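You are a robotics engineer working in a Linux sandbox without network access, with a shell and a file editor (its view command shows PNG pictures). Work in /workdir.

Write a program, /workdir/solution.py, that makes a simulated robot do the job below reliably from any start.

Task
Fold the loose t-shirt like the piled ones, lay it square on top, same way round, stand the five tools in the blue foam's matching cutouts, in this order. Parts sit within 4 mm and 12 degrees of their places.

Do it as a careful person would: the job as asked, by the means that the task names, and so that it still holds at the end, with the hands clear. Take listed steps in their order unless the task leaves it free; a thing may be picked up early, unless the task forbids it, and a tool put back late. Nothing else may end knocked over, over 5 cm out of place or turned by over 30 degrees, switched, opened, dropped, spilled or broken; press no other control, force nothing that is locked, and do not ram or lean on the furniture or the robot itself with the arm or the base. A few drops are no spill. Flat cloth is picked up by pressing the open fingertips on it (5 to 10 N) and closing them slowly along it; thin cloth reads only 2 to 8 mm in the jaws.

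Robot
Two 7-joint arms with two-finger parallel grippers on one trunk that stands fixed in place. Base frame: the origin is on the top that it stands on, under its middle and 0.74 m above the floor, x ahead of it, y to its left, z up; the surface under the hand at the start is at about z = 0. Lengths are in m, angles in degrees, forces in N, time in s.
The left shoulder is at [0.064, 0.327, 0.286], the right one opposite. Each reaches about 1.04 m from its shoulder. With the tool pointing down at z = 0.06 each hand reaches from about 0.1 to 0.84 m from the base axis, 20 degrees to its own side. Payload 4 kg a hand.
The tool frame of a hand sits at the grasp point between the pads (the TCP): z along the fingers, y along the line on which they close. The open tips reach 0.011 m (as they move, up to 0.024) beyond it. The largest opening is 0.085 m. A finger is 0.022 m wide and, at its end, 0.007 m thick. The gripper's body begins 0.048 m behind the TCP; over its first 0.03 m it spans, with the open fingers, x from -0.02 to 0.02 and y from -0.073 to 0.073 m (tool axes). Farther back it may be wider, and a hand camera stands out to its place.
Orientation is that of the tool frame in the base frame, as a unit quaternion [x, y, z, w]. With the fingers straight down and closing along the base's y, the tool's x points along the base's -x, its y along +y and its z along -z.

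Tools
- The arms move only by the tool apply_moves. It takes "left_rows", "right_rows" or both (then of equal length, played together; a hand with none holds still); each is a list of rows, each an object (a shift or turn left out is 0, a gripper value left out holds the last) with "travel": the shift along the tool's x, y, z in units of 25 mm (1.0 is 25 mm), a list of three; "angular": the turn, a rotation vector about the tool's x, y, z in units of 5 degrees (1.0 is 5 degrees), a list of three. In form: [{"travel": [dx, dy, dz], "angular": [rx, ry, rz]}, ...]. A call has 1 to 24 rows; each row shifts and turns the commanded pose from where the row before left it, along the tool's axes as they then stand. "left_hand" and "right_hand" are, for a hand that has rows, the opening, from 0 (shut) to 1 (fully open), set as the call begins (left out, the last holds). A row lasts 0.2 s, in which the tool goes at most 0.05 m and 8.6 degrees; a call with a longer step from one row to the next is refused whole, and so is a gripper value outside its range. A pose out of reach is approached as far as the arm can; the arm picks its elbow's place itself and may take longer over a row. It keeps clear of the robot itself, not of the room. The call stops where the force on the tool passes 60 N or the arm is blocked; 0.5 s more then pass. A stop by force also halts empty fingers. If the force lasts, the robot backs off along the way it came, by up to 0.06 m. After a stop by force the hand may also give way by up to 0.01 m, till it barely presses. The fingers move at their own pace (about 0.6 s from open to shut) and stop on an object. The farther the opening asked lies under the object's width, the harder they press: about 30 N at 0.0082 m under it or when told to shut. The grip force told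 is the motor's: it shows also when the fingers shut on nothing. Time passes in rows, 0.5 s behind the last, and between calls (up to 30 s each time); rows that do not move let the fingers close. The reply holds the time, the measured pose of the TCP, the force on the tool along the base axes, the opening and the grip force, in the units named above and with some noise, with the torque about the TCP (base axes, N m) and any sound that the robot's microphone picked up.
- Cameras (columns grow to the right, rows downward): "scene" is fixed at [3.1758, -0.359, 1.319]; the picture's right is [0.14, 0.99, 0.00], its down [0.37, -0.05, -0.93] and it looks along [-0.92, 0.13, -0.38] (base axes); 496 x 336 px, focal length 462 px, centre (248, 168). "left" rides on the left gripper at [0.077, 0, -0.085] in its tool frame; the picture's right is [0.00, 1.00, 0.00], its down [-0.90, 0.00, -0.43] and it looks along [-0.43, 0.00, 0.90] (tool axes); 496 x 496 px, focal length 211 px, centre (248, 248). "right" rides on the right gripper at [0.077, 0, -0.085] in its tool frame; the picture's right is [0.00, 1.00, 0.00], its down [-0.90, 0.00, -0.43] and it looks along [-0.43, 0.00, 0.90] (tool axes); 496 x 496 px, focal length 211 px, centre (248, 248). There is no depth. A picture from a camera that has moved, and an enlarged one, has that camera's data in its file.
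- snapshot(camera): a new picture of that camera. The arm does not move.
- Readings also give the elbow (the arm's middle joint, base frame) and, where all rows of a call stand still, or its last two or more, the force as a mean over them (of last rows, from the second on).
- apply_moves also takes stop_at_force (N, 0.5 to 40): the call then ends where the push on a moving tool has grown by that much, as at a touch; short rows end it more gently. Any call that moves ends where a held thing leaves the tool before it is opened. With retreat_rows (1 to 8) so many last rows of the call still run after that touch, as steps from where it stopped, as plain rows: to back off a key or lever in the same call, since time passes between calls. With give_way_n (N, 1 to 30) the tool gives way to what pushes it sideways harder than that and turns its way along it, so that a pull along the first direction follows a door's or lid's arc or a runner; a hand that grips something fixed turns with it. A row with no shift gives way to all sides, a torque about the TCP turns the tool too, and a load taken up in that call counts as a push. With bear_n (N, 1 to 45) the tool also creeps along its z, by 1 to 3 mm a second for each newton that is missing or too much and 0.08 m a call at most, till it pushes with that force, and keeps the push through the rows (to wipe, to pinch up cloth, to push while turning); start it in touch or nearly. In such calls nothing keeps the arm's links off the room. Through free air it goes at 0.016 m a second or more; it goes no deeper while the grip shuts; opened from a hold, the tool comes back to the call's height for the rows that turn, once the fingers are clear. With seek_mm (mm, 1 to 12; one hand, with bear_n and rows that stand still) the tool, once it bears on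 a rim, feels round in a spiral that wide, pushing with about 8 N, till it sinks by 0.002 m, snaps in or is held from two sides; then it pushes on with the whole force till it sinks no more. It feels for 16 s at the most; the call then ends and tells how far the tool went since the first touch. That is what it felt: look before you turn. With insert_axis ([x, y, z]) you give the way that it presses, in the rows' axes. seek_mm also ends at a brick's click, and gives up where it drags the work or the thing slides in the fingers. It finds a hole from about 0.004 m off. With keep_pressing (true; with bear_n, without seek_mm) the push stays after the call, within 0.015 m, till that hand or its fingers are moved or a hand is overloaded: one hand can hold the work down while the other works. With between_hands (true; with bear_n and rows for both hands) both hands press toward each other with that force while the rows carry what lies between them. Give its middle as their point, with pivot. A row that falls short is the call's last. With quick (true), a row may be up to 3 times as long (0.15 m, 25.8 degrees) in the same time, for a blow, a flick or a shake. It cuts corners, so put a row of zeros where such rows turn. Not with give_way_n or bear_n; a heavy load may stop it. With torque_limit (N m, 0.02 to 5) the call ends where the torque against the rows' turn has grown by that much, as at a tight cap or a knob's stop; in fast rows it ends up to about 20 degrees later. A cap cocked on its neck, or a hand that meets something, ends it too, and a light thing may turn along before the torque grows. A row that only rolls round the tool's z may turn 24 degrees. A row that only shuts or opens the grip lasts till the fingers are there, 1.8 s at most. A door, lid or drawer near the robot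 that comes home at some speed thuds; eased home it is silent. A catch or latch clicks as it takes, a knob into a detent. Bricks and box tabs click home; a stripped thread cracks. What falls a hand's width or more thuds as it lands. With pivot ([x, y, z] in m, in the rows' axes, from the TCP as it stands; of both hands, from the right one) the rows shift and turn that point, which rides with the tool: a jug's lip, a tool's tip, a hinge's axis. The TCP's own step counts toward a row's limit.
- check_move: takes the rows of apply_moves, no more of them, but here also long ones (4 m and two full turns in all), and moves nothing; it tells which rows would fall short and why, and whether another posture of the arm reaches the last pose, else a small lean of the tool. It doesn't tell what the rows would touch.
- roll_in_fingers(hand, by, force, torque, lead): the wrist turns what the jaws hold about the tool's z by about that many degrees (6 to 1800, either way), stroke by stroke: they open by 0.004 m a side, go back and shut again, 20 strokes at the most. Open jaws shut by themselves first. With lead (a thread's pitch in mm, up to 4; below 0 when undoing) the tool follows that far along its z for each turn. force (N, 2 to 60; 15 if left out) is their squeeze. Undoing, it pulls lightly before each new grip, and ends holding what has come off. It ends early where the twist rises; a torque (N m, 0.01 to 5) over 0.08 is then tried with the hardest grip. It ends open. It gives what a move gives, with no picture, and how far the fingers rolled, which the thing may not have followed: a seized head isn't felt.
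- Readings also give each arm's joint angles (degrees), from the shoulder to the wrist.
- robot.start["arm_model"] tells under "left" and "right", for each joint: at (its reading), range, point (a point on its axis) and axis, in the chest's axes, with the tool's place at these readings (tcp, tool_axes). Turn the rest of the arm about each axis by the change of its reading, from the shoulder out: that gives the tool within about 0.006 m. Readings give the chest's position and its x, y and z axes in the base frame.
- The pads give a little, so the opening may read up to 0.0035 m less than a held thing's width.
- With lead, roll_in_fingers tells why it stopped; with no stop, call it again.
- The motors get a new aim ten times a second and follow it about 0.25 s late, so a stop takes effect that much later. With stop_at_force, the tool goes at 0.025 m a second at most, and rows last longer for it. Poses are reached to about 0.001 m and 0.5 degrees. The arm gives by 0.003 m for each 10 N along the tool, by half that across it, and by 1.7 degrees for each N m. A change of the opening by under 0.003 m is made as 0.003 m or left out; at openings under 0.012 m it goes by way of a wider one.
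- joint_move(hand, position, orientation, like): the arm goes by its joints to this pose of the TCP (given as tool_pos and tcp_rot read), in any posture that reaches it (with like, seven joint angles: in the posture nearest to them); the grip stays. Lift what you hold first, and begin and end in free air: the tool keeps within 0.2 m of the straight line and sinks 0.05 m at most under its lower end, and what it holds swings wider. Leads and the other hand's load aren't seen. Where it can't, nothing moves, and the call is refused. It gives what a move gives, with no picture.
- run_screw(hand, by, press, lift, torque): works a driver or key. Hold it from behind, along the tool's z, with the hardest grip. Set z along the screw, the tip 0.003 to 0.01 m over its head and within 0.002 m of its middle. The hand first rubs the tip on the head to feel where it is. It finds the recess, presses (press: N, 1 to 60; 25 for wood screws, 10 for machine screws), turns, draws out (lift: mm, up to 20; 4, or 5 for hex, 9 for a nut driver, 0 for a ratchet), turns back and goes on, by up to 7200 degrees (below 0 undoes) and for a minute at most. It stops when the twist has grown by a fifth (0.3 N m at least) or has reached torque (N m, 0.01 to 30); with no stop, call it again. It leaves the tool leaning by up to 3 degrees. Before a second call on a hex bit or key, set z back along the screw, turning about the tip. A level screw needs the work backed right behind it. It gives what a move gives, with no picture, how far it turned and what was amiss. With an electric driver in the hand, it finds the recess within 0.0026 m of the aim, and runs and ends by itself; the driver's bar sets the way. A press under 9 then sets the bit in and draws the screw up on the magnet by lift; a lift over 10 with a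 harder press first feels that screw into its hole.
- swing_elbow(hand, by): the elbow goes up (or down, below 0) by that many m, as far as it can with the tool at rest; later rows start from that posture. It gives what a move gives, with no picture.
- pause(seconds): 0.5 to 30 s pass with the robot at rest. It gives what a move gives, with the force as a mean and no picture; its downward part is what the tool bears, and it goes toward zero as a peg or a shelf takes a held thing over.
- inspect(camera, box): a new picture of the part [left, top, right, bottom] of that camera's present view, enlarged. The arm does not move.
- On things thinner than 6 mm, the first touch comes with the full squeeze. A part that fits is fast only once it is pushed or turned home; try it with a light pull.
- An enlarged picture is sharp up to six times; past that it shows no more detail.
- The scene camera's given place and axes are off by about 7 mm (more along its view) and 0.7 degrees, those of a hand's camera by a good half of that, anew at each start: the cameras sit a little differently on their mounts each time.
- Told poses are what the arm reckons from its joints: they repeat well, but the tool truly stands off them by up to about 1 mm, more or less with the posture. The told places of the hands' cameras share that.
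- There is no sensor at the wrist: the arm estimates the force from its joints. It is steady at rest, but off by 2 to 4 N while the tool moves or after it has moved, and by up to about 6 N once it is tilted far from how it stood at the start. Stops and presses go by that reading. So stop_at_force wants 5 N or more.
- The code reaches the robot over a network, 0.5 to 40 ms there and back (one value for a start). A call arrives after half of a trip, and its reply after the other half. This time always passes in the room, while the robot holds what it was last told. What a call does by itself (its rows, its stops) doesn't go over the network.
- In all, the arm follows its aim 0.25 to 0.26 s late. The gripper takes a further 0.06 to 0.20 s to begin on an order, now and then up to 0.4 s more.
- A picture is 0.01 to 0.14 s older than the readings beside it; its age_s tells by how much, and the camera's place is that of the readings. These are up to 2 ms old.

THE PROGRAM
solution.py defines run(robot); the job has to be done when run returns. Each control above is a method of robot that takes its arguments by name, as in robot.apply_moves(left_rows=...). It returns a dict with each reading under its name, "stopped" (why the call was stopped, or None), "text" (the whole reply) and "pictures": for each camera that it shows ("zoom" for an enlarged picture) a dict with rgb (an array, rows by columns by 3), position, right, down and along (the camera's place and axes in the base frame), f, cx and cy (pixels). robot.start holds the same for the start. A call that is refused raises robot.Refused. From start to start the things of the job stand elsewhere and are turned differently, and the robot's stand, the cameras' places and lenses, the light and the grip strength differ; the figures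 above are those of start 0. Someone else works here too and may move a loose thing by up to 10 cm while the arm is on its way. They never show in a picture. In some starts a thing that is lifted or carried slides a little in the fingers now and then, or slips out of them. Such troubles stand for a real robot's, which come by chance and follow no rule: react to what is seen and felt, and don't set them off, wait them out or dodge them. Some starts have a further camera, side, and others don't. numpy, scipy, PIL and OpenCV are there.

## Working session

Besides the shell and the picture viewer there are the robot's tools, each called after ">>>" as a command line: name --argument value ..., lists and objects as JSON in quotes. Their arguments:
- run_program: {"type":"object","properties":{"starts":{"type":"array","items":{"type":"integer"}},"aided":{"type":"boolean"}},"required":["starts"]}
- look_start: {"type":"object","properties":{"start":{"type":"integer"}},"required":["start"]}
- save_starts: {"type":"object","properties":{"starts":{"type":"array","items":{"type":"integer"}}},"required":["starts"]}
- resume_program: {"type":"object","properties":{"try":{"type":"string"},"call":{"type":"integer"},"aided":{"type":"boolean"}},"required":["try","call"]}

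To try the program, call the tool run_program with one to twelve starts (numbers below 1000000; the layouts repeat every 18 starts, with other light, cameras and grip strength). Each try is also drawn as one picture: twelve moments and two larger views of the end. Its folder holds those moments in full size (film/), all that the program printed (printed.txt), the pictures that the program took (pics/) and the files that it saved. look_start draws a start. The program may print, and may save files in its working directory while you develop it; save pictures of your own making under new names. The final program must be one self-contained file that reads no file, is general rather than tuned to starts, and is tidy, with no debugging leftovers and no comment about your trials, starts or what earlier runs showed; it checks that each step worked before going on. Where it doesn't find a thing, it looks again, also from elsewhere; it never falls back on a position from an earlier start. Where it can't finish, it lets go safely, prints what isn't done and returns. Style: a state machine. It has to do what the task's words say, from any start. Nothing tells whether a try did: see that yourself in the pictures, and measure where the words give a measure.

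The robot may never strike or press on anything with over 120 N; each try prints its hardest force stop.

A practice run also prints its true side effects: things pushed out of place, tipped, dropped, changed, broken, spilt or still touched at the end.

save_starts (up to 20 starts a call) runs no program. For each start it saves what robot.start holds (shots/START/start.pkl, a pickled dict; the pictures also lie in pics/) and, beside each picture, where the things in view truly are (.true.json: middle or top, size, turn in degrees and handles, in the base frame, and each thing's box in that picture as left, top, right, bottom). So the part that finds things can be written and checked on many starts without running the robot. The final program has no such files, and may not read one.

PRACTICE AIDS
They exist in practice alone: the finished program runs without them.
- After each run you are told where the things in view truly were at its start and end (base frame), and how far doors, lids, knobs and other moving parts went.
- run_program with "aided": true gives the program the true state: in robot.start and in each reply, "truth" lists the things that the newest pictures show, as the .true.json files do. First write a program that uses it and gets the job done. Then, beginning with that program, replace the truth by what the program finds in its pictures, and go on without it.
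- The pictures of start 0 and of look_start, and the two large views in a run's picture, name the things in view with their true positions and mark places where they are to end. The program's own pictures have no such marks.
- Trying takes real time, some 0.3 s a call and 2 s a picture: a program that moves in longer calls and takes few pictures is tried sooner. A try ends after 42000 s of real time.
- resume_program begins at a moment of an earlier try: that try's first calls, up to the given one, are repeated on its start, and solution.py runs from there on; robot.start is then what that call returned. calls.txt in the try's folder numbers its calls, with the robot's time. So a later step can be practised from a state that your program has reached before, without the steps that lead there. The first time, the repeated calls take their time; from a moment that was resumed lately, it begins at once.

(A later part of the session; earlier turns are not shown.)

>>> run_program --starts '[0,1,2,3,4,5,7,9,13,14,43,187]' --aided true

```text
start 0: the program ran to its end; ended at 723 s after 455 calls; force stops 0; side effects: none; picture: runs/015_start0/film.png
truly, at the start (base frame, m): crew t-shirt middle [0.321, 0.264, 0.014], its own corners (two of the hem, then the upper outer ends) [[0.545, 0.089, 0.002], [0.534, 0.462, 0.002], [0.201, 0.527, 0.009], [0.228, 0.046, 0.002]], the middle of its top edge [0.18, 0.267, 0.002], 43% lying open; earplug jar middle [0.512, -0.211, 0.029], turned -73.0 degrees; pocket tape middle [0.372, -0.279, 0.017], turned -153.0 degrees; pocket level middle [0.533, 0.0, 0.017], turned -116.0 degrees; lockout padlock middle [0.523, 0.572, 0.038], turned -47.0 degrees; penlight middle [0.568, 0.453, 0.036], turned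 -56.0 degrees; tool foam middle [0.31, -0.105, 0.011], turned 90.0 degrees
truly, at the end (base frame, m): crew t-shirt middle [0.289, 0.73, 0.051], its own corners (two of the hem, then the upper outer ends) [[0.151, 0.697, 0.043], [0.159, 0.773, 0.041], [0.265, 0.713, 0.04], [0.238, 0.789, 0.047]], the middle of its top edge [0.111, 0.696, 0.041], 29% lying open; earplug jar middle [0.274, -0.158, 0.037], turned -43.0 degrees; pocket tape middle [0.278, -0.058, 0.025], turned -89.0 degrees; pocket level middle [0.353, -0.069, 0.025], turned -90.0 degrees; lockout padlock middle [0.352, -0.164, 0.046], turned -91.0 degrees; penlight middle [0.317, -0.117, 0.044], turned -80.0 degrees; folded crew t-shirt middle [0.271, 0.725, 0.029], turned 92.0 degrees; folded crew t-shirt middle [0.261, 0.726, 0.009], turned 91.0 degrees; tool foam middle [0.309, -0.104, 0.011], turned 90.0 degrees
check_fold: the shirt does not lie square on the pile
Not done: laying the shirt square

start 1: the program ran to its end; ended at 758 s after 479 calls; force stops 0; side effects: none; picture: runs/015_start1/film.png
truly, at the start (base frame, m): crew t-shirt middle [0.29, 0.254, 0.014], its own corners (two of the hem, then the upper outer ends) [[0.511, 0.074, 0.002], [0.508, 0.447, 0.002], [0.176, 0.519, 0.009], [0.19, 0.04, 0.002]], the middle of its top edge [0.15, 0.26, 0.002], 43% lying open; earplug jar middle [0.517, 0.015, 0.029], turned 106.0 degrees; pocket tape middle [0.437, -0.173, 0.017], turned -29.0 degrees; pocket level middle [0.53, -0.127, 0.017], turned 63.0 degrees; lockout padlock middle [0.52, 0.694, 0.038], turned 84.0 degrees; penlight middle [0.449, 0.565, 0.036], turned -87.0 degrees; tool foam middle [0.31, -0.105, 0.011], turned 90.0 degrees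; folded crew t-shirt middle [0.184, 0.75, 0.029], turned 107.0 degrees; folded crew t-shirt middle [0.18, 0.757, 0.009], turned 105.0 degrees
truly, at the end (base frame, m): crew t-shirt middle [0.456, -0.024, 0.014], its own corners (two of the hem, then the upper outer ends) [[0.348, -0.218, 0.007], [0.334, 0.122, 0.002], [0.45, 0.194, 0.003], [0.468, -0.231, 0.012]], the middle of its top edge [0.386, -0.011, 0.007], 37% lying open; earplug jar middle [0.276, -0.16, 0.037], turned 90.0 degrees; pocket tape middle [0.281, -0.06, 0.025], turned 90.0 degrees; pocket level middle [0.358, -0.071, 0.025], turned 89.0 degrees; lockout padlock middle [0.357, -0.165, 0.046], turned -91.0 degrees; penlight middle [0.32, -0.116, 0.044], turned -178.0 degrees; folded crew t-shirt middle [0.179, 0.748, 0.029], turned 106.0 degrees; folded crew t-shirt middle [0.171, 0.749, 0.009], turned 105.0 degrees; tool foam middle [0.312, -0.105, 0.011], turned 89.0 degrees
park_tools: stopped in row 7 (right hand): the held thing left the tool; the commanded pose is now the measured one
lay_on_pile: the collar does not lie flat
lay_on_pile: the collar does not lie flat
lay_on_pile: the collar does not lie flat
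stand_tools: a hand fell short of its way
Not done: laying the shirt on the pile

start 2: the program ran to its end; ended at 470 s after 336 calls; force stops 0; side effects: none; picture: runs/015_start2/film.png
truly, at the start (base frame, m): crew t-shirt middle [0.338, 0.243, 0.014], its own corners (two of the hem, then the upper outer ends) [[0.576, 0.086, 0.002], [0.536, 0.457, 0.002], [0.199, 0.496, 0.009], [0.261, 0.02, 0.002]], the middle of its top edge [0.198, 0.236, 0.002], 42% lying open; earplug jar middle [0.432, 0.041, 0.029], turned -61.0 degrees; pocket tape middle [0.505, -0.123, 0.017], turned -89.0 degrees; pocket level middle [0.526, -0.241, 0.017], turned 159.0 degrees; lockout padlock middle [0.531, 0.742, 0.038], turned 140.0 degrees; penlight middle [0.559, 0.681, 0.036], turned -115.0 degrees; tool foam middle [0.31, -0.105, 0.011], turned 90.0 degrees
truly, at the end (base frame, m): crew t-shirt middle [0.338, 0.243, 0.014], its own corners (two of the hem, then the upper outer ends) [[0.576, 0.086, 0.002], [0.536, 0.457, 0.002], [0.199, 0.496, 0.009], [0.261, 0.02, 0.002]], the middle of its top edge [0.198, 0.236, 0.002], 42% lying open; earplug jar middle [0.277, -0.161, 0.037], turned -112.0 degrees; pocket tape middle [0.279, -0.061, 0.025], turned -90.0 degrees; pocket level middle [0.356, -0.069, 0.025], turned -89.0 degrees; lockout padlock middle [0.357, -0.165, 0.046], turned 90.0 degrees; penlight middle [0.318, -0.116, 0.044], turned -161.0 degrees; folded crew t-shirt middle [0.283, 0.768, 0.029], turned 89.0 degrees; folded crew t-shirt middle [0.277, 0.778, 0.009], turned 86.0 degrees; tool foam middle [0.311, -0.105, 0.011], turned 90.0 degrees
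park_tools: stopped in row 5 (right hand): the held thing left the tool; the commanded pose is now the measured one
Done.

start 3: the program ran to its end; ended at 796 s after 491 calls; force stops 0; side effects: none; picture: runs/015_start3/film.png
truly, at the start (base frame, m): crew t-shirt middle [0.305, 0.265, 0.014], its own corners (two of the hem, then the upper outer ends) [[0.529, 0.09, 0.002], [0.519, 0.462, 0.002], [0.186, 0.528, 0.009], [0.21, 0.049, 0.002]], the middle of its top edge [0.165, 0.269, 0.002], 43% lying open; earplug jar middle [0.505, -0.003, 0.029], turned -124.0 degrees; pocket tape middle [0.441, -0.139, 0.017], turned -144.0 degrees; pocket level middle [0.491, -0.251, 0.017], turned -78.0 degrees; lockout padlock middle [0.526, 0.75, 0.038], turned 37.0 degrees; penlight middle [0.553, 0.56, 0.036], turned -159.0 degrees; tool foam middle [0.31, -0.105, 0.011], turned 90.0 degrees; folded crew t-shirt middle [0.252, 0.723, 0.029], turned 97.0 degrees; folded crew t-shirt middle [0.248, 0.724, 0.009], turned 94.0 degrees
truly, at the end (base frame, m): crew t-shirt middle [0.278, 0.732, 0.05], its own corners (two of the hem, then the upper outer ends) [[0.148, 0.7, 0.041], [0.162, 0.77, 0.042], [0.249, 0.706, 0.04], [0.209, 0.8, 0.048]], the middle of its top edge [0.096, 0.695, 0.042], 30% lying open; earplug jar middle [0.277, -0.161, 0.037], turned -117.0 degrees; pocket tape middle [0.279, -0.062, 0.025], turned -90.0 degrees; pocket level middle [0.356, -0.071, 0.025], turned 90.0 degrees; lockout padlock middle [0.356, -0.166, 0.046], turned -90.0 degrees; penlight middle [0.556, 0.87, 0.036], turned -137.0 degrees; folded crew t-shirt middle [0.25, 0.723, 0.029], turned 95.0 degrees; folded crew t-shirt middle [0.24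, 0.722, 0.009], turned 92.0 degrees; tool foam middle [0.311, -0.105, 0.011], turned 90.0 degrees
check_fold: the shirt does not lie square on the pile
stand_tools: the cutout for the penlight is not in view
stand_tools: the cutout for the penlight is not in view
stand_tools: the cutout for the penlight is not in view
stand_tools: the cutout for the penlight is not in view
stand_tools: the cutout for the penlight is not in view
stand_tools: the cutout for the penlight is not in view
stand_tools: the cutout for the penlight is not in view
stand_tools: the cutout for the penlight is not in view
stand_tools: the cutout for the penlight is not in view
stand_tools: the cutout for the penlight is not in view
Not done: laying the shirt square; standing all tools in the foam

start 4: the program ran to its end; ended at 746 s after 435 calls; force stops 0; side effects: none; picture: runs/015_start4/film.png
truly, at the start (base frame, m): crew t-shirt middle [0.334, 0.236, 0.014], its own corners (two of the hem, then the upper outer ends) [[0.556, 0.059, 0.002], [0.55, 0.432, 0.002], [0.218, 0.501, 0.009], [0.237, 0.022, 0.002]], the middle of its top edge [0.194, 0.242, 0.002], 43% lying open; earplug jar middle [0.51, -0.178, 0.029], turned -92.0 degrees; pocket tape middle [0.521, 0.01, 0.017], turned 177.0 degrees; pocket level middle [0.471, -0.103, 0.017], turned 10.0 degrees; lockout padlock middle [0.549, 0.55, 0.038], turned -110.0 degrees; penlight middle [0.516, 0.757, 0.036], turned -87.0 degrees; tool foam middle [0.31, -0.105, 0.011], turned 90.0 degrees; folded crew t-shirt middle [0.25, 0.735, 0.029], turned 78.0 degrees; folded crew t-shirt middle [0.248, 0.741, 0.009], turned 75.0 degrees
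truly, at the end (base frame, m): crew t-shirt middle [0.266, 0.733, 0.051], its own corners (two of the hem, then the upper outer ends) [[0.126, 0.726, 0.06], [0.174, 0.81, 0.042], [0.226, 0.727, 0.04], [0.235, 0.78, 0.061]], the middle of its top edge [0.089, 0.742, 0.047], 29% lying open; earplug jar middle [0.277, -0.159, 0.037], turned -67.0 degrees; pocket tape middle [0.278, -0.06, 0.025], turned -89.0 degrees; pocket level middle [0.356, -0.068, 0.025], turned 91.0 degrees; lockout padlock middle [0.356, -0.165, 0.046], turned 91.0 degrees; penlight middle [0.32, -0.117, 0.044], turned -142.0 degrees; folded crew t-shirt middle [0.24, 0.736, 0.029], turned 77.0 degrees; folded crew t-shirt middle [0.232, 0.741, 0.009], turned 76.0 degrees; tool foam middle [0.311, -0.104, 0.011], turned 91.0 degrees
check_fold: the shirt does not lie square on the pile
Not done: laying the shirt square

start 5: the program ran to its end; ended at 545 s after 404 calls; force stops 0; side effects: none; picture: runs/015_start5/film.png
truly, at the start (base frame, m): crew t-shirt middle [0.321, 0.264, 0.014], its own corners (two of the hem, then the upper outer ends) [[0.545, 0.089, 0.002], [0.534, 0.462, 0.002], [0.201, 0.527, 0.009], [0.228, 0.046, 0.002]], the middle of its top edge [0.18, 0.267, 0.002], 43% lying open; earplug jar middle [0.509, 0.046, 0.029], turned 165.0 degrees; pocket tape middle [0.434, -0.096, 0.017], turned 10.0 degrees; pocket level middle [0.535, -0.142, 0.017], turned -92.0 degrees; lockout padlock middle [0.512, 0.694, 0.038], turned 173.0 degrees; penlight middle [0.485, 0.744, 0.036], turned 33.0 degrees; tool foam middle [0.31, -0.105, 0.011], turned 90.0 degrees; folded crew t-shirt middle [0.194, 0.744, 0.029], turned 90.0 degrees; folded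 crew t-shirt middle [0.188, 0.752, 0.009], turned 87.0 degrees
truly, at the end (base frame, m): crew t-shirt middle [0.321, 0.264, 0.014], its own corners (two of the hem, then the upper outer ends) [[0.545, 0.089, 0.002], [0.534, 0.462, 0.002], [0.201, 0.527, 0.009], [0.228, 0.046, 0.002]], the middle of its top edge [0.18, 0.267, 0.002], 43% lying open; earplug jar middle [0.276, -0.161, 0.037], turned 127.0 degrees; pocket tape middle [0.277, -0.061, 0.025], turned 91.0 degrees; pocket level middle [0.354, -0.073, 0.025], turned -90.0 degrees; lockout padlock middle [0.354, -0.167, 0.046], turned 90.0 degrees; folded crew t-shirt middle [0.194, 0.744, 0.029], turned 90.0 degrees; folded crew t-shirt middle [0.188, 0.752, 0.009], turned 87.0 degrees; tool foam middle [0.31, -0.107, 0.011], turned 90.0 degrees
stand_tools: the cutout for the penlight is not in view
stand_tools: the cutout for the penlight is not in view
stand_tools: the cutout for the penlight is not in view
stand_tools: the cutout for the penlight is not in view
stand_tools: the cutout for the penlight is not in view
stand_tools: the cutout for the penlight is not in view
stand_tools: the cutout for the penlight is not in view
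stand_tools: the cutout for the penlight is not in view
stand_tools: the cutout for the penlight is not in view
stand_tools: the cutout for the penlight is not in view
Not done: standing all tools in the foam

start 7: the program ran to its end; ended at 743 s after 492 calls; force stops 0; side effects: none; picture: runs/015_start7/film.png
truly, at the start (base frame, m): crew t-shirt middle [0.296, 0.257, 0.014], its own corners (two of the hem, then the upper outer ends) [[0.525, 0.089, 0.002], [0.504, 0.461, 0.002], [0.17, 0.517, 0.009], [0.207, 0.039, 0.002]], the middle of its top edge [0.155, 0.257, 0.002], 42% lying open; earplug jar middle [0.428, -0.117, 0.029], turned 90.0 degrees; pocket tape middle [0.445, -0.213, 0.017], turned 85.0 degrees; pocket level middle [0.538, -0.21, 0.017], turned 75.0 degrees; lockout padlock middle [0.491, 0.652, 0.038], turned -177.0 degrees; penlight middle [0.526, 0.58, 0.036], turned -131.0 degrees; tool foam middle [0.31, -0.105, 0.011], turned 90.0 degrees
truly, at the end (base frame, m): crew t-shirt middle [0.208, 0.737, 0.05], its own corners (two of the hem, then the upper outer ends) [[0.06, 0.748, 0.041], [0.105, 0.82, 0.041], [0.173, 0.719, 0.04], [0.162, 0.803, 0.053]], the middle of its top edge [0.026, 0.758, 0.041], 30% lying open; earplug jar middle [0.276, -0.16, 0.037], turned 105.0 degrees; pocket tape middle [0.28, -0.06, 0.025], turned 91.0 degrees; pocket level middle [0.358, -0.069, 0.025], turned 91.0 degrees; lockout padlock middle [0.358, -0.165, 0.046], turned 91.0 degrees; penlight middle [0.288, -0.115, 0.034], turned -94.0 degrees; folded crew t-shirt middle [0.182, 0.736, 0.029], turned 77.0 degrees; folded crew t-shirt middle [0.175, 0.744, 0.009], turned 76.0 degrees; tool foam middle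 [0.312, -0.104, 0.011], turned 91.0 degrees
check_fold: the shirt does not lie square on the pile
stand_tools: the penlight does not stand in its cutout
stand_tools: the fingers came down on something at the penlight
stand_tools: the fingers came down on something at the penlight
stand_tools: the fingers came down on something at the penlight
stand_tools: the fingers came down on something at the penlight
stand_tools: the fingers came down on something at the penlight
stand_tools: the fingers came down on something at the penlight
stand_tools: the fingers came down on something at the penlight
stand_tools: the fingers came down on something at the penlight
stand_tools: the fingers came down on something at the penlight
Not done: laying the shirt square; standing all tools in the foam

start 9: the program ran to its end; ended at 883 s after 550 calls; force stops 0; side effects: none; picture: runs/015_start9/film.png
truly, at the start (base frame, m): crew t-shirt middle [0.355, 0.238, 0.014], its own corners (two of the hem, then the upper outer ends) [[0.583, 0.068, 0.002], [0.564, 0.44, 0.002], [0.23, 0.498, 0.009], [0.264, 0.02, 0.002]], the middle of its top edge [0.214, 0.239, 0.002], 43% lying open; earplug jar middle [0.466, -0.135, 0.029], turned -81.0 degrees; pocket tape middle [0.436, 0.02, 0.017], turned 53.0 degrees; pocket level middle [0.556, -0.048, 0.017], turned 32.0 degrees; lockout padlock middle [0.437, 0.489, 0.038], turned -10.0 degrees; penlight middle [0.566, 0.612, 0.036], turned -45.0 degrees; tool foam middle [0.31, -0.105, 0.011], turned 90.0 degrees
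truly, at the end (base frame, m): crew t-shirt middle [0.29, 0.765, 0.05], its own corners (two of the hem, then the upper outer ends) [[0.15, 0.727, 0.041], [0.158, 0.803, 0.041], [0.272, 0.747, 0.04], [0.218, 0.821, 0.057]], the middle of its top edge [0.117, 0.721, 0.041], 29% lying open; earplug jar middle [0.279, -0.162, 0.037], turned -66.0 degrees; pocket tape middle [0.28, -0.061, 0.025], turned 91.0 degrees; pocket level middle [0.357, -0.069, 0.025], turned 91.0 degrees; lockout padlock middle [0.358, -0.164, 0.046], turned 90.0 degrees; penlight middle [0.555, 0.87, 0.036], turned -27.0 degrees; folded crew t-shirt middle [0.268, 0.75, 0.029], turned 98.0 degrees; folded crew t-shirt middle [0.258, 0.743, 0.009], turned 96.0 degrees; tool foam middle [0.312, -0.106, 0.011], turned 91.0 degrees
check_fold: the shirt does not lie square on the pile
stand_tools: the cutout for the penlight is not in view
stand_tools: stopped in row 1 (left hand): the held thing left the tool; the commanded pose is now the measured one
stand_tools: the cutout for the penlight is not in view
stand_tools: apply_moves was refused: row 1 steps farther than a row can; nothing moved
stand_tools: the cutout for the penlight is not in view
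stand_tools: a hand fell short of its way
stand_tools: the cutout for the penlight is not in view
stand_tools: stopped in row 9 (right hand): the held thing left the tool; the commanded pose is now the measured one
stand_tools: the cutout for the penlight is not in view
stand_tools: the cutout for the penlight is not in view
Not done: laying the shirt square; standing all tools in the foam

start 13: the program ran to its end; ended at 810 s after 466 calls; force stops 0; side effects: none; picture: runs/015_start13/film.png
truly, at the start (base frame, m): crew t-shirt middle [0.321, 0.264, 0.014], its own corners (two of the hem, then the upper outer ends) [[0.545, 0.089, 0.002], [0.534, 0.462, 0.002], [0.201, 0.527, 0.009], [0.228, 0.047, 0.002]], the middle of its top edge [0.18, 0.267, 0.002], 43% lying open; earplug jar middle [0.526, -0.016, 0.029], turned -36.0 degrees; pocket tape middle [0.434, -0.145, 0.017], turned -72.0 degrees; pocket level middle [0.463, -0.017, 0.017], turned 82.0 degrees; lockout padlock middle [0.478, 0.505, 0.038], turned 67.0 degrees; penlight middle [0.552, 0.534, 0.036], turned 32.0 degrees; tool foam middle [0.31, -0.105, 0.011], turned 90.0 degrees
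truly, at the end (base frame, m): crew t-shirt middle [0.483, 0.009, 0.016], its own corners (two of the hem, then the upper outer ends) [[0.444, 0.04, 0.009], [0.352, 0.189, 0.002], [0.436, 0.19, 0.008], [0.438, -0.219, 0.005]], the middle of its top edge [0.385, -0.02, 0.003], 36% lying open; earplug jar middle [0.276, -0.161, 0.037], turned -55.0 degrees; pocket tape middle [0.279, -0.059, 0.025], turned -90.0 degrees; pocket level middle [0.356, -0.069, 0.025], turned 90.0 degrees; lockout padlock middle [0.356, -0.164, 0.046], turned -90.0 degrees; penlight middle [0.318, -0.115, 0.044], turned -45.0 degrees; folded crew t-shirt middle [0.194, 0.727, 0.029], turned 102.0 degrees; folded crew t-shirt middle [0.185, 0.722, 0.009], turned 100.0 degrees; tool foam middle [0.31, -0.105, 0.011], turned 90.0 degrees
park_tools: stopped in row 20 (right hand): the held thing left the tool; the commanded pose is now the measured one
halve: the collar does not lie flat
lay_on_pile: a hand fell short of its way
lay_on_pile: a hand fell short of its way
lay_on_pile: a hand fell short of its way
Not done: laying the shirt on the pile

start 14: the program ran to its end; ended at 439 s after 383 calls; force stops 0; side effects: none; picture: runs/015_start14/film.png
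truly, at the start (base frame, m): crew t-shirt middle [0.346, 0.255, 0.014], its own corners (two of the hem, then the upper outer ends) [[0.578, 0.09, 0.002], [0.552, 0.461, 0.002], [0.216, 0.513, 0.009], [0.261, 0.035, 0.002]], the middle of its top edge [0.206, 0.253, 0.002], 43% lying open; earplug jar middle [0.443, -0.061, 0.029], turned -67.0 degrees; pocket tape middle [0.507, -0.203, 0.017], turned 142.0 degrees; pocket level middle [0.33, -0.29, 0.017], turned 54.0 degrees; lockout padlock middle [0.547, 0.753, 0.038], turned -163.0 degrees; penlight middle [0.574, 0.635, 0.036], turned 110.0 degrees; tool foam middle [0.31, -0.105, 0.011], turned 90.0 degrees; folded crew t-shirt middle [0.275, 0.765, 0.029], turned 101.0 degrees; folded crew t-shirt middle [0.271, 0.765, 0.009], turned 98.0 degrees
truly, at the end (base frame, m): crew t-shirt middle [0.346, 0.255, 0.014], its own corners (two of the hem, then the upper outer ends) [[0.578, 0.09, 0.002], [0.552, 0.461, 0.002], [0.216, 0.513, 0.009], [0.261, 0.035, 0.002]], the middle of its top edge [0.206, 0.253, 0.002], 43% lying open; earplug jar middle [0.277, -0.161, 0.037], turned -65.0 degrees; pocket tape middle [0.278, -0.061, 0.025], turned -90.0 degrees; pocket level middle [0.231, -0.293, 0.017], turned 53.0 degrees; lockout padlock middle [0.355, -0.164, 0.046], turned 90.0 degrees; penlight middle [0.319, -0.117, 0.044], turned -11.0 degrees; folded crew t-shirt middle [0.275, 0.765, 0.029], turned 101.0 degrees; folded crew t-shirt middle [0.271, 0.765, 0.009], turned 98.0 degrees; tool foam middle [0.31, -0.105, 0.011], turned 90.0 degrees
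park_tools: the level is not in the fingers
park_tools: a hand fell short of its way
park_tools: a hand fell short of its way
park_tools: a hand fell short of its way
park_tools: a hand fell short of its way
park_tools: a hand fell short of its way
park_tools: a hand fell short of its way
park_tools: a hand fell short of its way
stand_tools: a hand fell short of its way
stand_tools: a hand fell short of its way
stand_tools: a hand fell short of its way
stand_tools: a hand fell short of its way
stand_tools: a hand fell short of its way
stand_tools: a hand fell short of its way
stand_tools: a hand fell short of its way
stand_tools: a hand fell short of its way
stand_tools: a hand fell short of its way
stand_tools: a hand fell short of its way
Not done: folding the shirt; standing all tools in the foam

start 43: the program ran to its end; ended at 632 s after 433 calls; force stops 0; side effects: none; picture: runs/015_start43/film.png
truly, at the start (base frame, m): crew t-shirt middle [0.296, 0.257, 0.014], its own corners (two of the hem, then the upper outer ends) [[0.525, 0.089, 0.002], [0.504, 0.461, 0.002], [0.17, 0.517, 0.009], [0.207, 0.039, 0.002]], the middle of its top edge [0.155, 0.257, 0.002], 42% lying open; earplug jar middle [0.428, -0.117, 0.029], turned 90.0 degrees; pocket tape middle [0.445, -0.213, 0.017], turned 85.0 degrees; pocket level middle [0.538, -0.21, 0.017], turned 75.0 degrees; lockout padlock middle [0.491, 0.652, 0.038], turned -177.0 degrees; penlight middle [0.526, 0.58, 0.036], turned -131.0 degrees; tool foam middle [0.31, -0.105, 0.011], turned 90.0 degrees
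truly, at the end (base frame, m): crew t-shirt middle [0.451, -0.029, 0.015], its own corners (two of the hem, then the upper outer ends) [[0.356, -0.246, 0.006], [0.338, 0.13, 0.002], [0.447, 0.177, 0.016], [0.456, -0.232, 0.009]], the middle of its top edge [0.386, -0.014, 0.018], 36% lying open; earplug jar middle [0.277, -0.161, 0.037], turned 104.0 degrees; pocket tape middle [0.28, -0.06, 0.025], turned 90.0 degrees; pocket level middle [0.357, -0.071, 0.025], turned 90.0 degrees; lockout padlock middle [0.357, -0.165, 0.046], turned 90.0 degrees; penlight middle [0.318, -0.118, 0.044], turned 140.0 degrees; folded crew t-shirt middle [0.185, 0.75, 0.029], turned 80.0 degrees; folded crew t-shirt middle [0.183, 0.758, 0.009], turned 77.0 degrees; tool foam middle [0.311, -0.105, 0.011], turned 90.0 degrees
halve: the collar does not lie flat
halve: the collar does not lie flat
halve: the collar does not lie flat
stand_tools: the level is not in the fingers
stand_tools: a hand fell short of its way
Not done: folding the shirt

start 187: the program ran to its end; ended at 812 s after 518 calls; force stops 0; side effects: none; picture: runs/015_start187/film.png
truly, at the start (base frame, m): crew t-shirt middle [0.296, 0.257, 0.014], its own corners (two of the hem, then the upper outer ends) [[0.525, 0.089, 0.002], [0.504, 0.461, 0.002], [0.17, 0.517, 0.009], [0.207, 0.039, 0.002]], the middle of its top edge [0.155, 0.257, 0.002], 42% lying open; earplug jar middle [0.428, -0.117, 0.029], turned 90.0 degrees; pocket tape middle [0.445, -0.213, 0.017], turned 85.0 degrees; pocket level middle [0.538, -0.21, 0.017], turned 75.0 degrees; lockout padlock middle [0.491, 0.652, 0.038], turned -177.0 degrees; penlight middle [0.526, 0.58, 0.036], turned -131.0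 degrees; tool foam middle [0.31, -0.105, 0.011], turned 90.0 degrees
truly, at the end (base frame, m): crew t-shirt middle [0.438, -0.018, 0.016], its own corners (two of the hem, then the upper outer ends) [[0.391, -0.21, 0.007], [0.302, 0.175, 0.012], [0.431, 0.195, 0.011], [0.439, -0.219, 0.005]], the middle of its top edge [0.383, -0.01, 0.006], 34% lying open; earplug jar middle [0.275, -0.158, 0.037], turned -176.0 degrees; pocket tape middle [0.277, -0.059, 0.025], turned 90.0 degrees; pocket level middle [0.353, -0.069, 0.025], turned 90.0 degrees; lockout padlock middle [0.557, 0.941, 0.038], turned -129.0 degrees; penlight middle [0.316, -0.117, 0.044], turned 139.0 degrees; folded crew t-shirt middle [0.185, 0.75, 0.029], turned 80.0 degrees; folded crew t-shirt middle [0.183, 0.758, 0.009], turned 77.0 degrees; tool foam middle [0.309, -0.104, 0.011], turned 90.0 degrees
halve: the collar does not lie flat
halve: the collar does not lie flat
halve: the collar does not lie flat
stand_tools: the foam has moved
stand_tools: the foam has moved
stand_tools: the foam has moved
stand_tools: the cutout for the padlock is not in view
stand_tools: the foam has moved
stand_tools: the foam has moved
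stand_tools: the cutout for the padlock is not in view
stand_tools: the cutout for the padlock is not in view
stand_tools: the cutout for the padlock is not in view
stand_tools: the cutout for the padlock is not in view
Not done: folding the shirt; standing all tools in the foam
```

```bash
cd /workdir; for s in 0 3 4 7 9; do echo == $s; grep "VAR\|collar\|   half\|oblique\|T packet\|slabs\|   pile" runs/015_start$s/log.txt | sed 's/array//g; s/np.float64//g' | cut -c1-420; done | head -90; ls runs/015_start0/w*
```

```text
== 0
VAR 0.018 0.003
   pile v061 [0.273  0.7248 0.    ] 3.9 0.372 0.286 [([0.273, 0.726, 0.029], 94.0), ([0.269, 0.729, 0.009], 92.0)]
   collar (([0.271 , 0.0327, 0.    ]), (-0.4253497628148527))
   collar (([ 0.2189, -0.0182,  0.    ]), (-1.7643995673944686))
   half (([ 0.2189, -0.0182,  0.    ]), (-1.1896063424168668), (0.36300000000000077)) hem None
   pile v216 [0.2734 0.725  0.    ] 3.8 0.372 0.286 [([0.273, 0.726, 0.029], 94.0), ([0.269, 0.729, 0.009], 92.0)]
   pile v218 [0.2723 0.7248 0.    ] 3.8 0.372 0.286 [([0.273, 0.726, 0.029], 94.0), ([0.269, 0.729, 0.009], 92.0)]
   pile v224 [0.2562 0.6215 0.    ] -16.1 0.372 0.286 [([0.257, 0.622, 0.029], 74.0), ([0.256, 0.624, 0.009], 72.0)]
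   pile v232 [0.4473 0.4657 0.    ] -78.0 0.372 0.286 [([0.448, 0.466, 0.029], 12.0), ([0.45, 0.476, 0.009], 12.0)]
   pile v239 [0.4195 0.4639 0.    ] -85.9 0.372 0.286 [([0.42, 0.464, 0.029], 4.0), ([0.42, 0.474, 0.009], 4.0)]
   collar (([ 0.2186, -0.0186,  0.    ]), (-1.6145812754171562))
   half (([ 0.2186, -0.0186,  0.    ]), (-0.9586103764783503), (0.36300000000000077)) hem 0.07749264046537503
   oblique v264
   oblique v266
   T packet {'centre': [0.425, 0.445, 0.051], 'corners': [[0.268, 0.609, 0.059], [0.299, 0.283, 0.06], [0.597, 0.326, 0.052], [0.555, 0.607, 0.057]], 'top_z': 0.089, 'own_corners': [[0.386, 0.582, 0.043], [0.462, 0.578, 0.041], [0.408, 0.469, 0.04], [0.482, 0.498, 0.047]], 'lies_open': 0.29, 'neck': [0.383, 0.621, 0.041]}
   slabs [{'name': 'folded crew t-shirt', 'centre': [0.42, 0.464, 0.029], 'size': [0.286, 0.372, 0.02], 'yaw': 4.0, 'tilt': 0, 'foot_top_z': [0.02, 0.039]}, {'name': 'folded crew t-shirt', 'centre': [0.42, 0.474, 0.009], 'size': [0.286, 0.372, 0.02], 'yaw': 4.0, 'tilt': 0, 'foot_top_z': [-0.004, 0.022]}]
   pile v268 [0.4218 0.4563 0.    ] -84.9 0.362 0.311 [([0.42, 0.464, 0.029], 4.0), ([0.42, 0.474, 0.009], 4.0)]
   pile v275 [0.2715 0.6466 0.    ] -22.8 0.363 0.317 [([0.265, 0.641, 0.029], 66.0), ([0.261, 0.642, 0.009], 65.0)]
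   pile v281 [0.2725 0.7366 0.    ] 2.7 0.365 0.316 [([0.271, 0.725, 0.029], 92.0), ([0.261, 0.726, 0.009], 91.0)]
== 3
VAR 0.03 0.003
   pile v064 [0.2537 0.7252 0.    ] 6.9 0.372 0.286 [([0.252, 0.723, 0.029], 97.0), ([0.248, 0.724, 0.009], 94.0)]
   collar (([0.275 , 0.0194, 0.    ]), (0.16048702460594996))
   collar (([ 0.2237, -0.0204,  0.    ]), (-2.27864066577282))
   half (([ 0.2237, -0.0204,  0.    ]), (-2.2077826560782032), (0.35200000000000076)) hem None
   pile v214 [0.2539 0.7252 0.    ] 6.9 0.372 0.286 [([0.252, 0.723, 0.029], 97.0), ([0.248, 0.724, 0.009], 94.0)]
   pile v216 [0.2539 0.7251 0.    ] 6.9 0.372 0.286 [([0.252, 0.723, 0.029], 97.0), ([0.248, 0.724, 0.009], 94.0)]
   pile v222 [0.2404 0.6239 0.    ] -13.2 0.372 0.286 [([0.239, 0.622, 0.029], 77.0), ([0.237, 0.626, 0.009], 74.0)]
   pile v230 [0.4429 0.4669 0.    ] -78.7 0.372 0.286 [([0.441, 0.465, 0.029], 11.0), ([0.441, 0.475, 0.009], 11.0)]
   pile v237 [0.4192 0.4654 0.    ] -85.8 0.372 0.286 [([0.417, 0.464, 0.029], 4.0), ([0.416, 0.475, 0.009], 4.0)]
   collar (([ 0.2233, -0.0201,  0.    ]), (-2.4131569617578807))
   half (([ 0.2233, -0.0201,  0.    ]), (-2.2487178188763015), (0.36400000000000077)) hem 0.08059060788501983
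   oblique v264
   oblique v266
   T packet {'centre': [0.425, 0.436, 0.051], 'corners': [[0.268, 0.607, 0.058], [0.3, 0.27, 0.071], [0.599, 0.311, 0.045], [0.556, 0.604, 0.042]], 'top_z': 0.083, 'own_corners': [[0.393, 0.566, 0.041], [0.463, 0.552, 0.043], [0.399, 0.465, 0.04], [0.493, 0.505, 0.048]], 'lies_open': 0.3, 'neck': [0.388, 0.618, 0.042]}
   slabs [{'name': 'folded crew t-shirt', 'centre': [0.417, 0.464, 0.029], 'size': [0.286, 0.372, 0.02], 'yaw': 4.0, 'tilt': 0, 'foot_top_z': [0.02, 0.039]}, {'name': 'folded crew t-shirt', 'centre': [0.416, 0.475, 0.009], 'size': [0.286, 0.372, 0.02], 'yaw': 4.0, 'tilt': 0, 'foot_top_z': [-0.004, 0.022]}]
   pile v268 [0.4178 0.4517 0.    ] -85.4 0.377 0.301 [([0.417, 0.464, 0.029], 4.0), ([0.416, 0.475, 0.009], 4.0)]
   pile v275 [0.2585 0.6565 0.    ] -17.4 0.373 0.316 [([0.249, 0.649, 0.029], 71.0), ([0.243, 0.649, 0.009], 70.0)]
   pile v281 [0.256  0.7376 0.    ] 5.6 0.375 0.315 [([0.25, 0.723, 0.029], 95.0), ([0.24, 0.722, 0.009], 92.0)]
== 4
VAR 0.018 -0.005
   pile v064 [0.2471 0.7377 0.    ] -11.6 0.372 0.286 [([0.25, 0.735, 0.029], 78.0), ([0.248, 0.741, 0.009], 75.0)]
   collar (([0.2629, 0.0417, 0.    ]), (-0.9165429295417526))
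   collar (([ 0.2159, -0.02  ,  0.    ]), (-1.0580206921320032))
   half (([ 0.2159, -0.02  ,  0.    ]), (-0.8321531643367616), (0.36500000000000077)) hem None
   pile v221 [0.2487 0.7377 0.    ] -11.7 0.372 0.286 [([0.25, 0.735, 0.029], 78.0), ([0.248, 0.741, 0.009], 75.0)]
   pile v223 [0.2468 0.738  0.    ] -11.7 0.372 0.286 [([0.25, 0.735, 0.029], 78.0), ([0.248, 0.741, 0.009], 75.0)]
   pile v230 [0.4858 0.47   0.    ] -69.4 0.372 0.286 [([0.487, 0.467, 0.029], 20.0), ([0.496, 0.477, 0.009], 19.0)]
   pile v237 [0.4536 0.6071 0.    ] -98.3 0.372 0.286 [([0.452, 0.602, 0.029], -8.0), ([0.465, 0.609, 0.009], -9.0)]
   pile v243 [0.4301 0.4743 0.    ] -87.1 0.372 0.286 [([0.431, 0.472, 0.029], 3.0), ([0.435, 0.482, 0.009], 2.0)]
   collar (([ 0.2082, -0.0252,  0.    ]), (4.150088398002591))
   half (([ 0.2082, -0.0252,  0.    ]), (4.696959200722384), (0.35600000000000076)) hem 0.08168051436481318
   oblique v268
   oblique v270
   T packet {'centre': [0.436, 0.446, 0.051], 'corners': [[0.284, 0.618, 0.051], [0.303, 0.294, 0.057], [0.614, 0.325, 0.05], [0.567, 0.611, 0.045]], 'top_z': 0.078, 'own_corners': [[0.391, 0.578, 0.06], [0.486, 0.554, 0.041], [0.419, 0.482, 0.04], [0.472, 0.488, 0.062]], 'lies_open': 0.29, 'neck': [0.398, 0.618, 0.046]}
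   slabs [{'name': 'folded crew t-shirt', 'centre': [0.431, 0.472, 0.029], 'size': [0.286, 0.372, 0.02], 'yaw': 3.0, 'tilt': 0, 'foot_top_z': [0.02, 0.039]}, {'name': 'folded crew t-shirt', 'centre': [0.435, 0.482, 0.009], 'size': [0.286, 0.372, 0.02], 'yaw': 2.0, 'tilt': 0, 'foot_top_z': [-0.004, 0.022]}]
   pile v272 [0.4324 0.4651 0.    ] -84.0 0.368 0.326 [([0.431, 0.472, 0.029], 3.0), ([0.435, 0.482, 0.009], 2.0)]
   pile v279 [0.2462 0.7179 0.    ] -11.7 0.364 0.327 [([0.24, 0.711, 0.029], 75.0), ([0.234, 0.717, 0.009], 74.0)]
   pile v285 [0.2445 0.7417 0.    ] -9.0 0.365 0.326 [([0.24, 0.736, 0.029], 77.0), ([0.232, 0.741, 0.009], 76.0)]
== 7
VAR 0.018 0.012
   pile v061 [0.1864 0.7513 0.    ] -10.2 0.372 0.286 [([0.185, 0.75, 0.029], 80.0), ([0.183, 0.758, 0.009], 77.0)]
   collar (([0.2654, 0.0416, 0.    ]), (-1.5303750584271858))
   collar (([ 0.2178, -0.0204,  0.    ]), (-0.34922983742550495))
   half (([ 0.2178, -0.0204,  0.    ]), (0.4066267265221172), (0.36500000000000077)) hem None
   pile v210 [0.1857 0.7518 0.    ] -10.0 0.372 0.286 [([0.185, 0.75, 0.029], 80.0), ([0.183, 0.758, 0.009], 77.0)]
   pile v212 [0.1853 0.7516 0.    ] -10.1 0.372 0.286 [([0.185, 0.75, 0.029], 80.0), ([0.183, 0.758, 0.009], 77.0)]
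   pile v219 [0.4744 0.4697 0.    ] -70.0 0.372 0.286 [([0.473, 0.467, 0.029], 20.0), ([0.482, 0.477, 0.009], 19.0)]
   pile v226 [0.4272 0.5753 0.    ] -84.1 0.372 0.286 [([0.426, 0.573, 0.029], 5.0), ([0.425, 0.582, 0.009], 5.0)]
   pile v232 [0.4276 0.475  0.    ] -87.4 0.372 0.286 [([0.426, 0.473, 0.029], 2.0), ([0.429, 0.484, 0.009], 2.0)]
   collar (([ 0.2178, -0.0199,  0.    ]), (-0.31771061034345927))
   half (([ 0.2178, -0.0199,  0.    ]), (0.297702560215336), (0.36400000000000077)) hem 0.08141647030147267
   oblique v257
   oblique v259
   T packet {'centre': [0.434, 0.448, 0.05], 'corners': [[0.279, 0.622, 0.048], [0.304, 0.294, 0.066], [0.597, 0.313, 0.058], [0.572, 0.606, 0.047]], 'top_z': 0.077, 'own_corners': [[0.406, 0.594, 0.041], [0.487, 0.569, 0.041], [0.408, 0.477, 0.04], [0.486, 0.51, 0.053]], 'lies_open': 0.3, 'neck': [0.406, 0.63, 0.041]}
   slabs [{'name': 'folded crew t-shirt', 'centre': [0.426, 0.473, 0.029], 'size': [0.286, 0.372, 0.02], 'yaw': 2.0, 'tilt': 0, 'foot_top_z': [0.02, 0.039]}, {'name': 'folded crew t-shirt', 'centre': [0.429, 0.484, 0.009], 'size': [0.286, 0.372, 0.02], 'yaw': 2.0, 'tilt': 0, 'foot_top_z': [-0.004, 0.022]}]
   pile v261 [0.4347 0.4652 0.    ] -87.3 0.374 0.316 [([0.426, 0.473, 0.029], 2.0), ([0.429, 0.484, 0.009], 2.0)]
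   pile v268 [0.1888 0.7481 0.    ] -12.0 0.376 0.317 [([0.182, 0.736, 0.029], 77.0), ([0.175, 0.744, 0.009], 76.0)]
== 9
VAR 0.03 0.012
   pile v061 [0.2793 0.7559 0.    ] 7.3 0.372 0.286 [([0.28, 0.755, 0.029], 97.0), ([0.275, 0.755, 0.009], 94.0)]
   collar (([0.2764, 0.0226, 0.    ]), (0.3593447184833466))
   collar (([ 0.2196, -0.0124,  0.    ]), (-2.3732296937627795))
   half (([ 0.2196, -0.0124,  0.    ]), (-2.5902341997497085), (0.36400000000000077)) hem None
   pile v217 [0.2797 0.7558 0.    ] 7.3 0.372 0.286 [([0.28, 0.755, 0.029], 97.0), ([0.275, 0.755, 0.009], 94.0)]
   pile v219 [0.2792 0.7564 0.    ] 7.2 0.372 0.286 [([0.28, 0.755, 0.029], 97.0), ([0.275, 0.755, 0.009], 94.0)]
   pile v225 [0.2698 0.6391 0.    ] -19.1 0.372 0.286 [([0.27, 0.637, 0.029], 71.0), ([0.27, 0.636, 0.009], 68.0)]
   pile v233 [0.4568 0.4683 0.    ] -75.6 0.372 0.286 [([0.456, 0.466, 0.029], 14.0), ([0.458, 0.476, 0.009], 13.0)]
   pile v240 [0.4202 0.462  0.    ] -83.7 0.372 0.286 [([0.419, 0.459, 0.029], 6.0), ([0.417, 0.47, 0.009], 5.0)]
runs/015_start0/w08.png
runs/015_start0/w09.png
runs/015_start0/wend.png
runs/015_start0/wo.png
```

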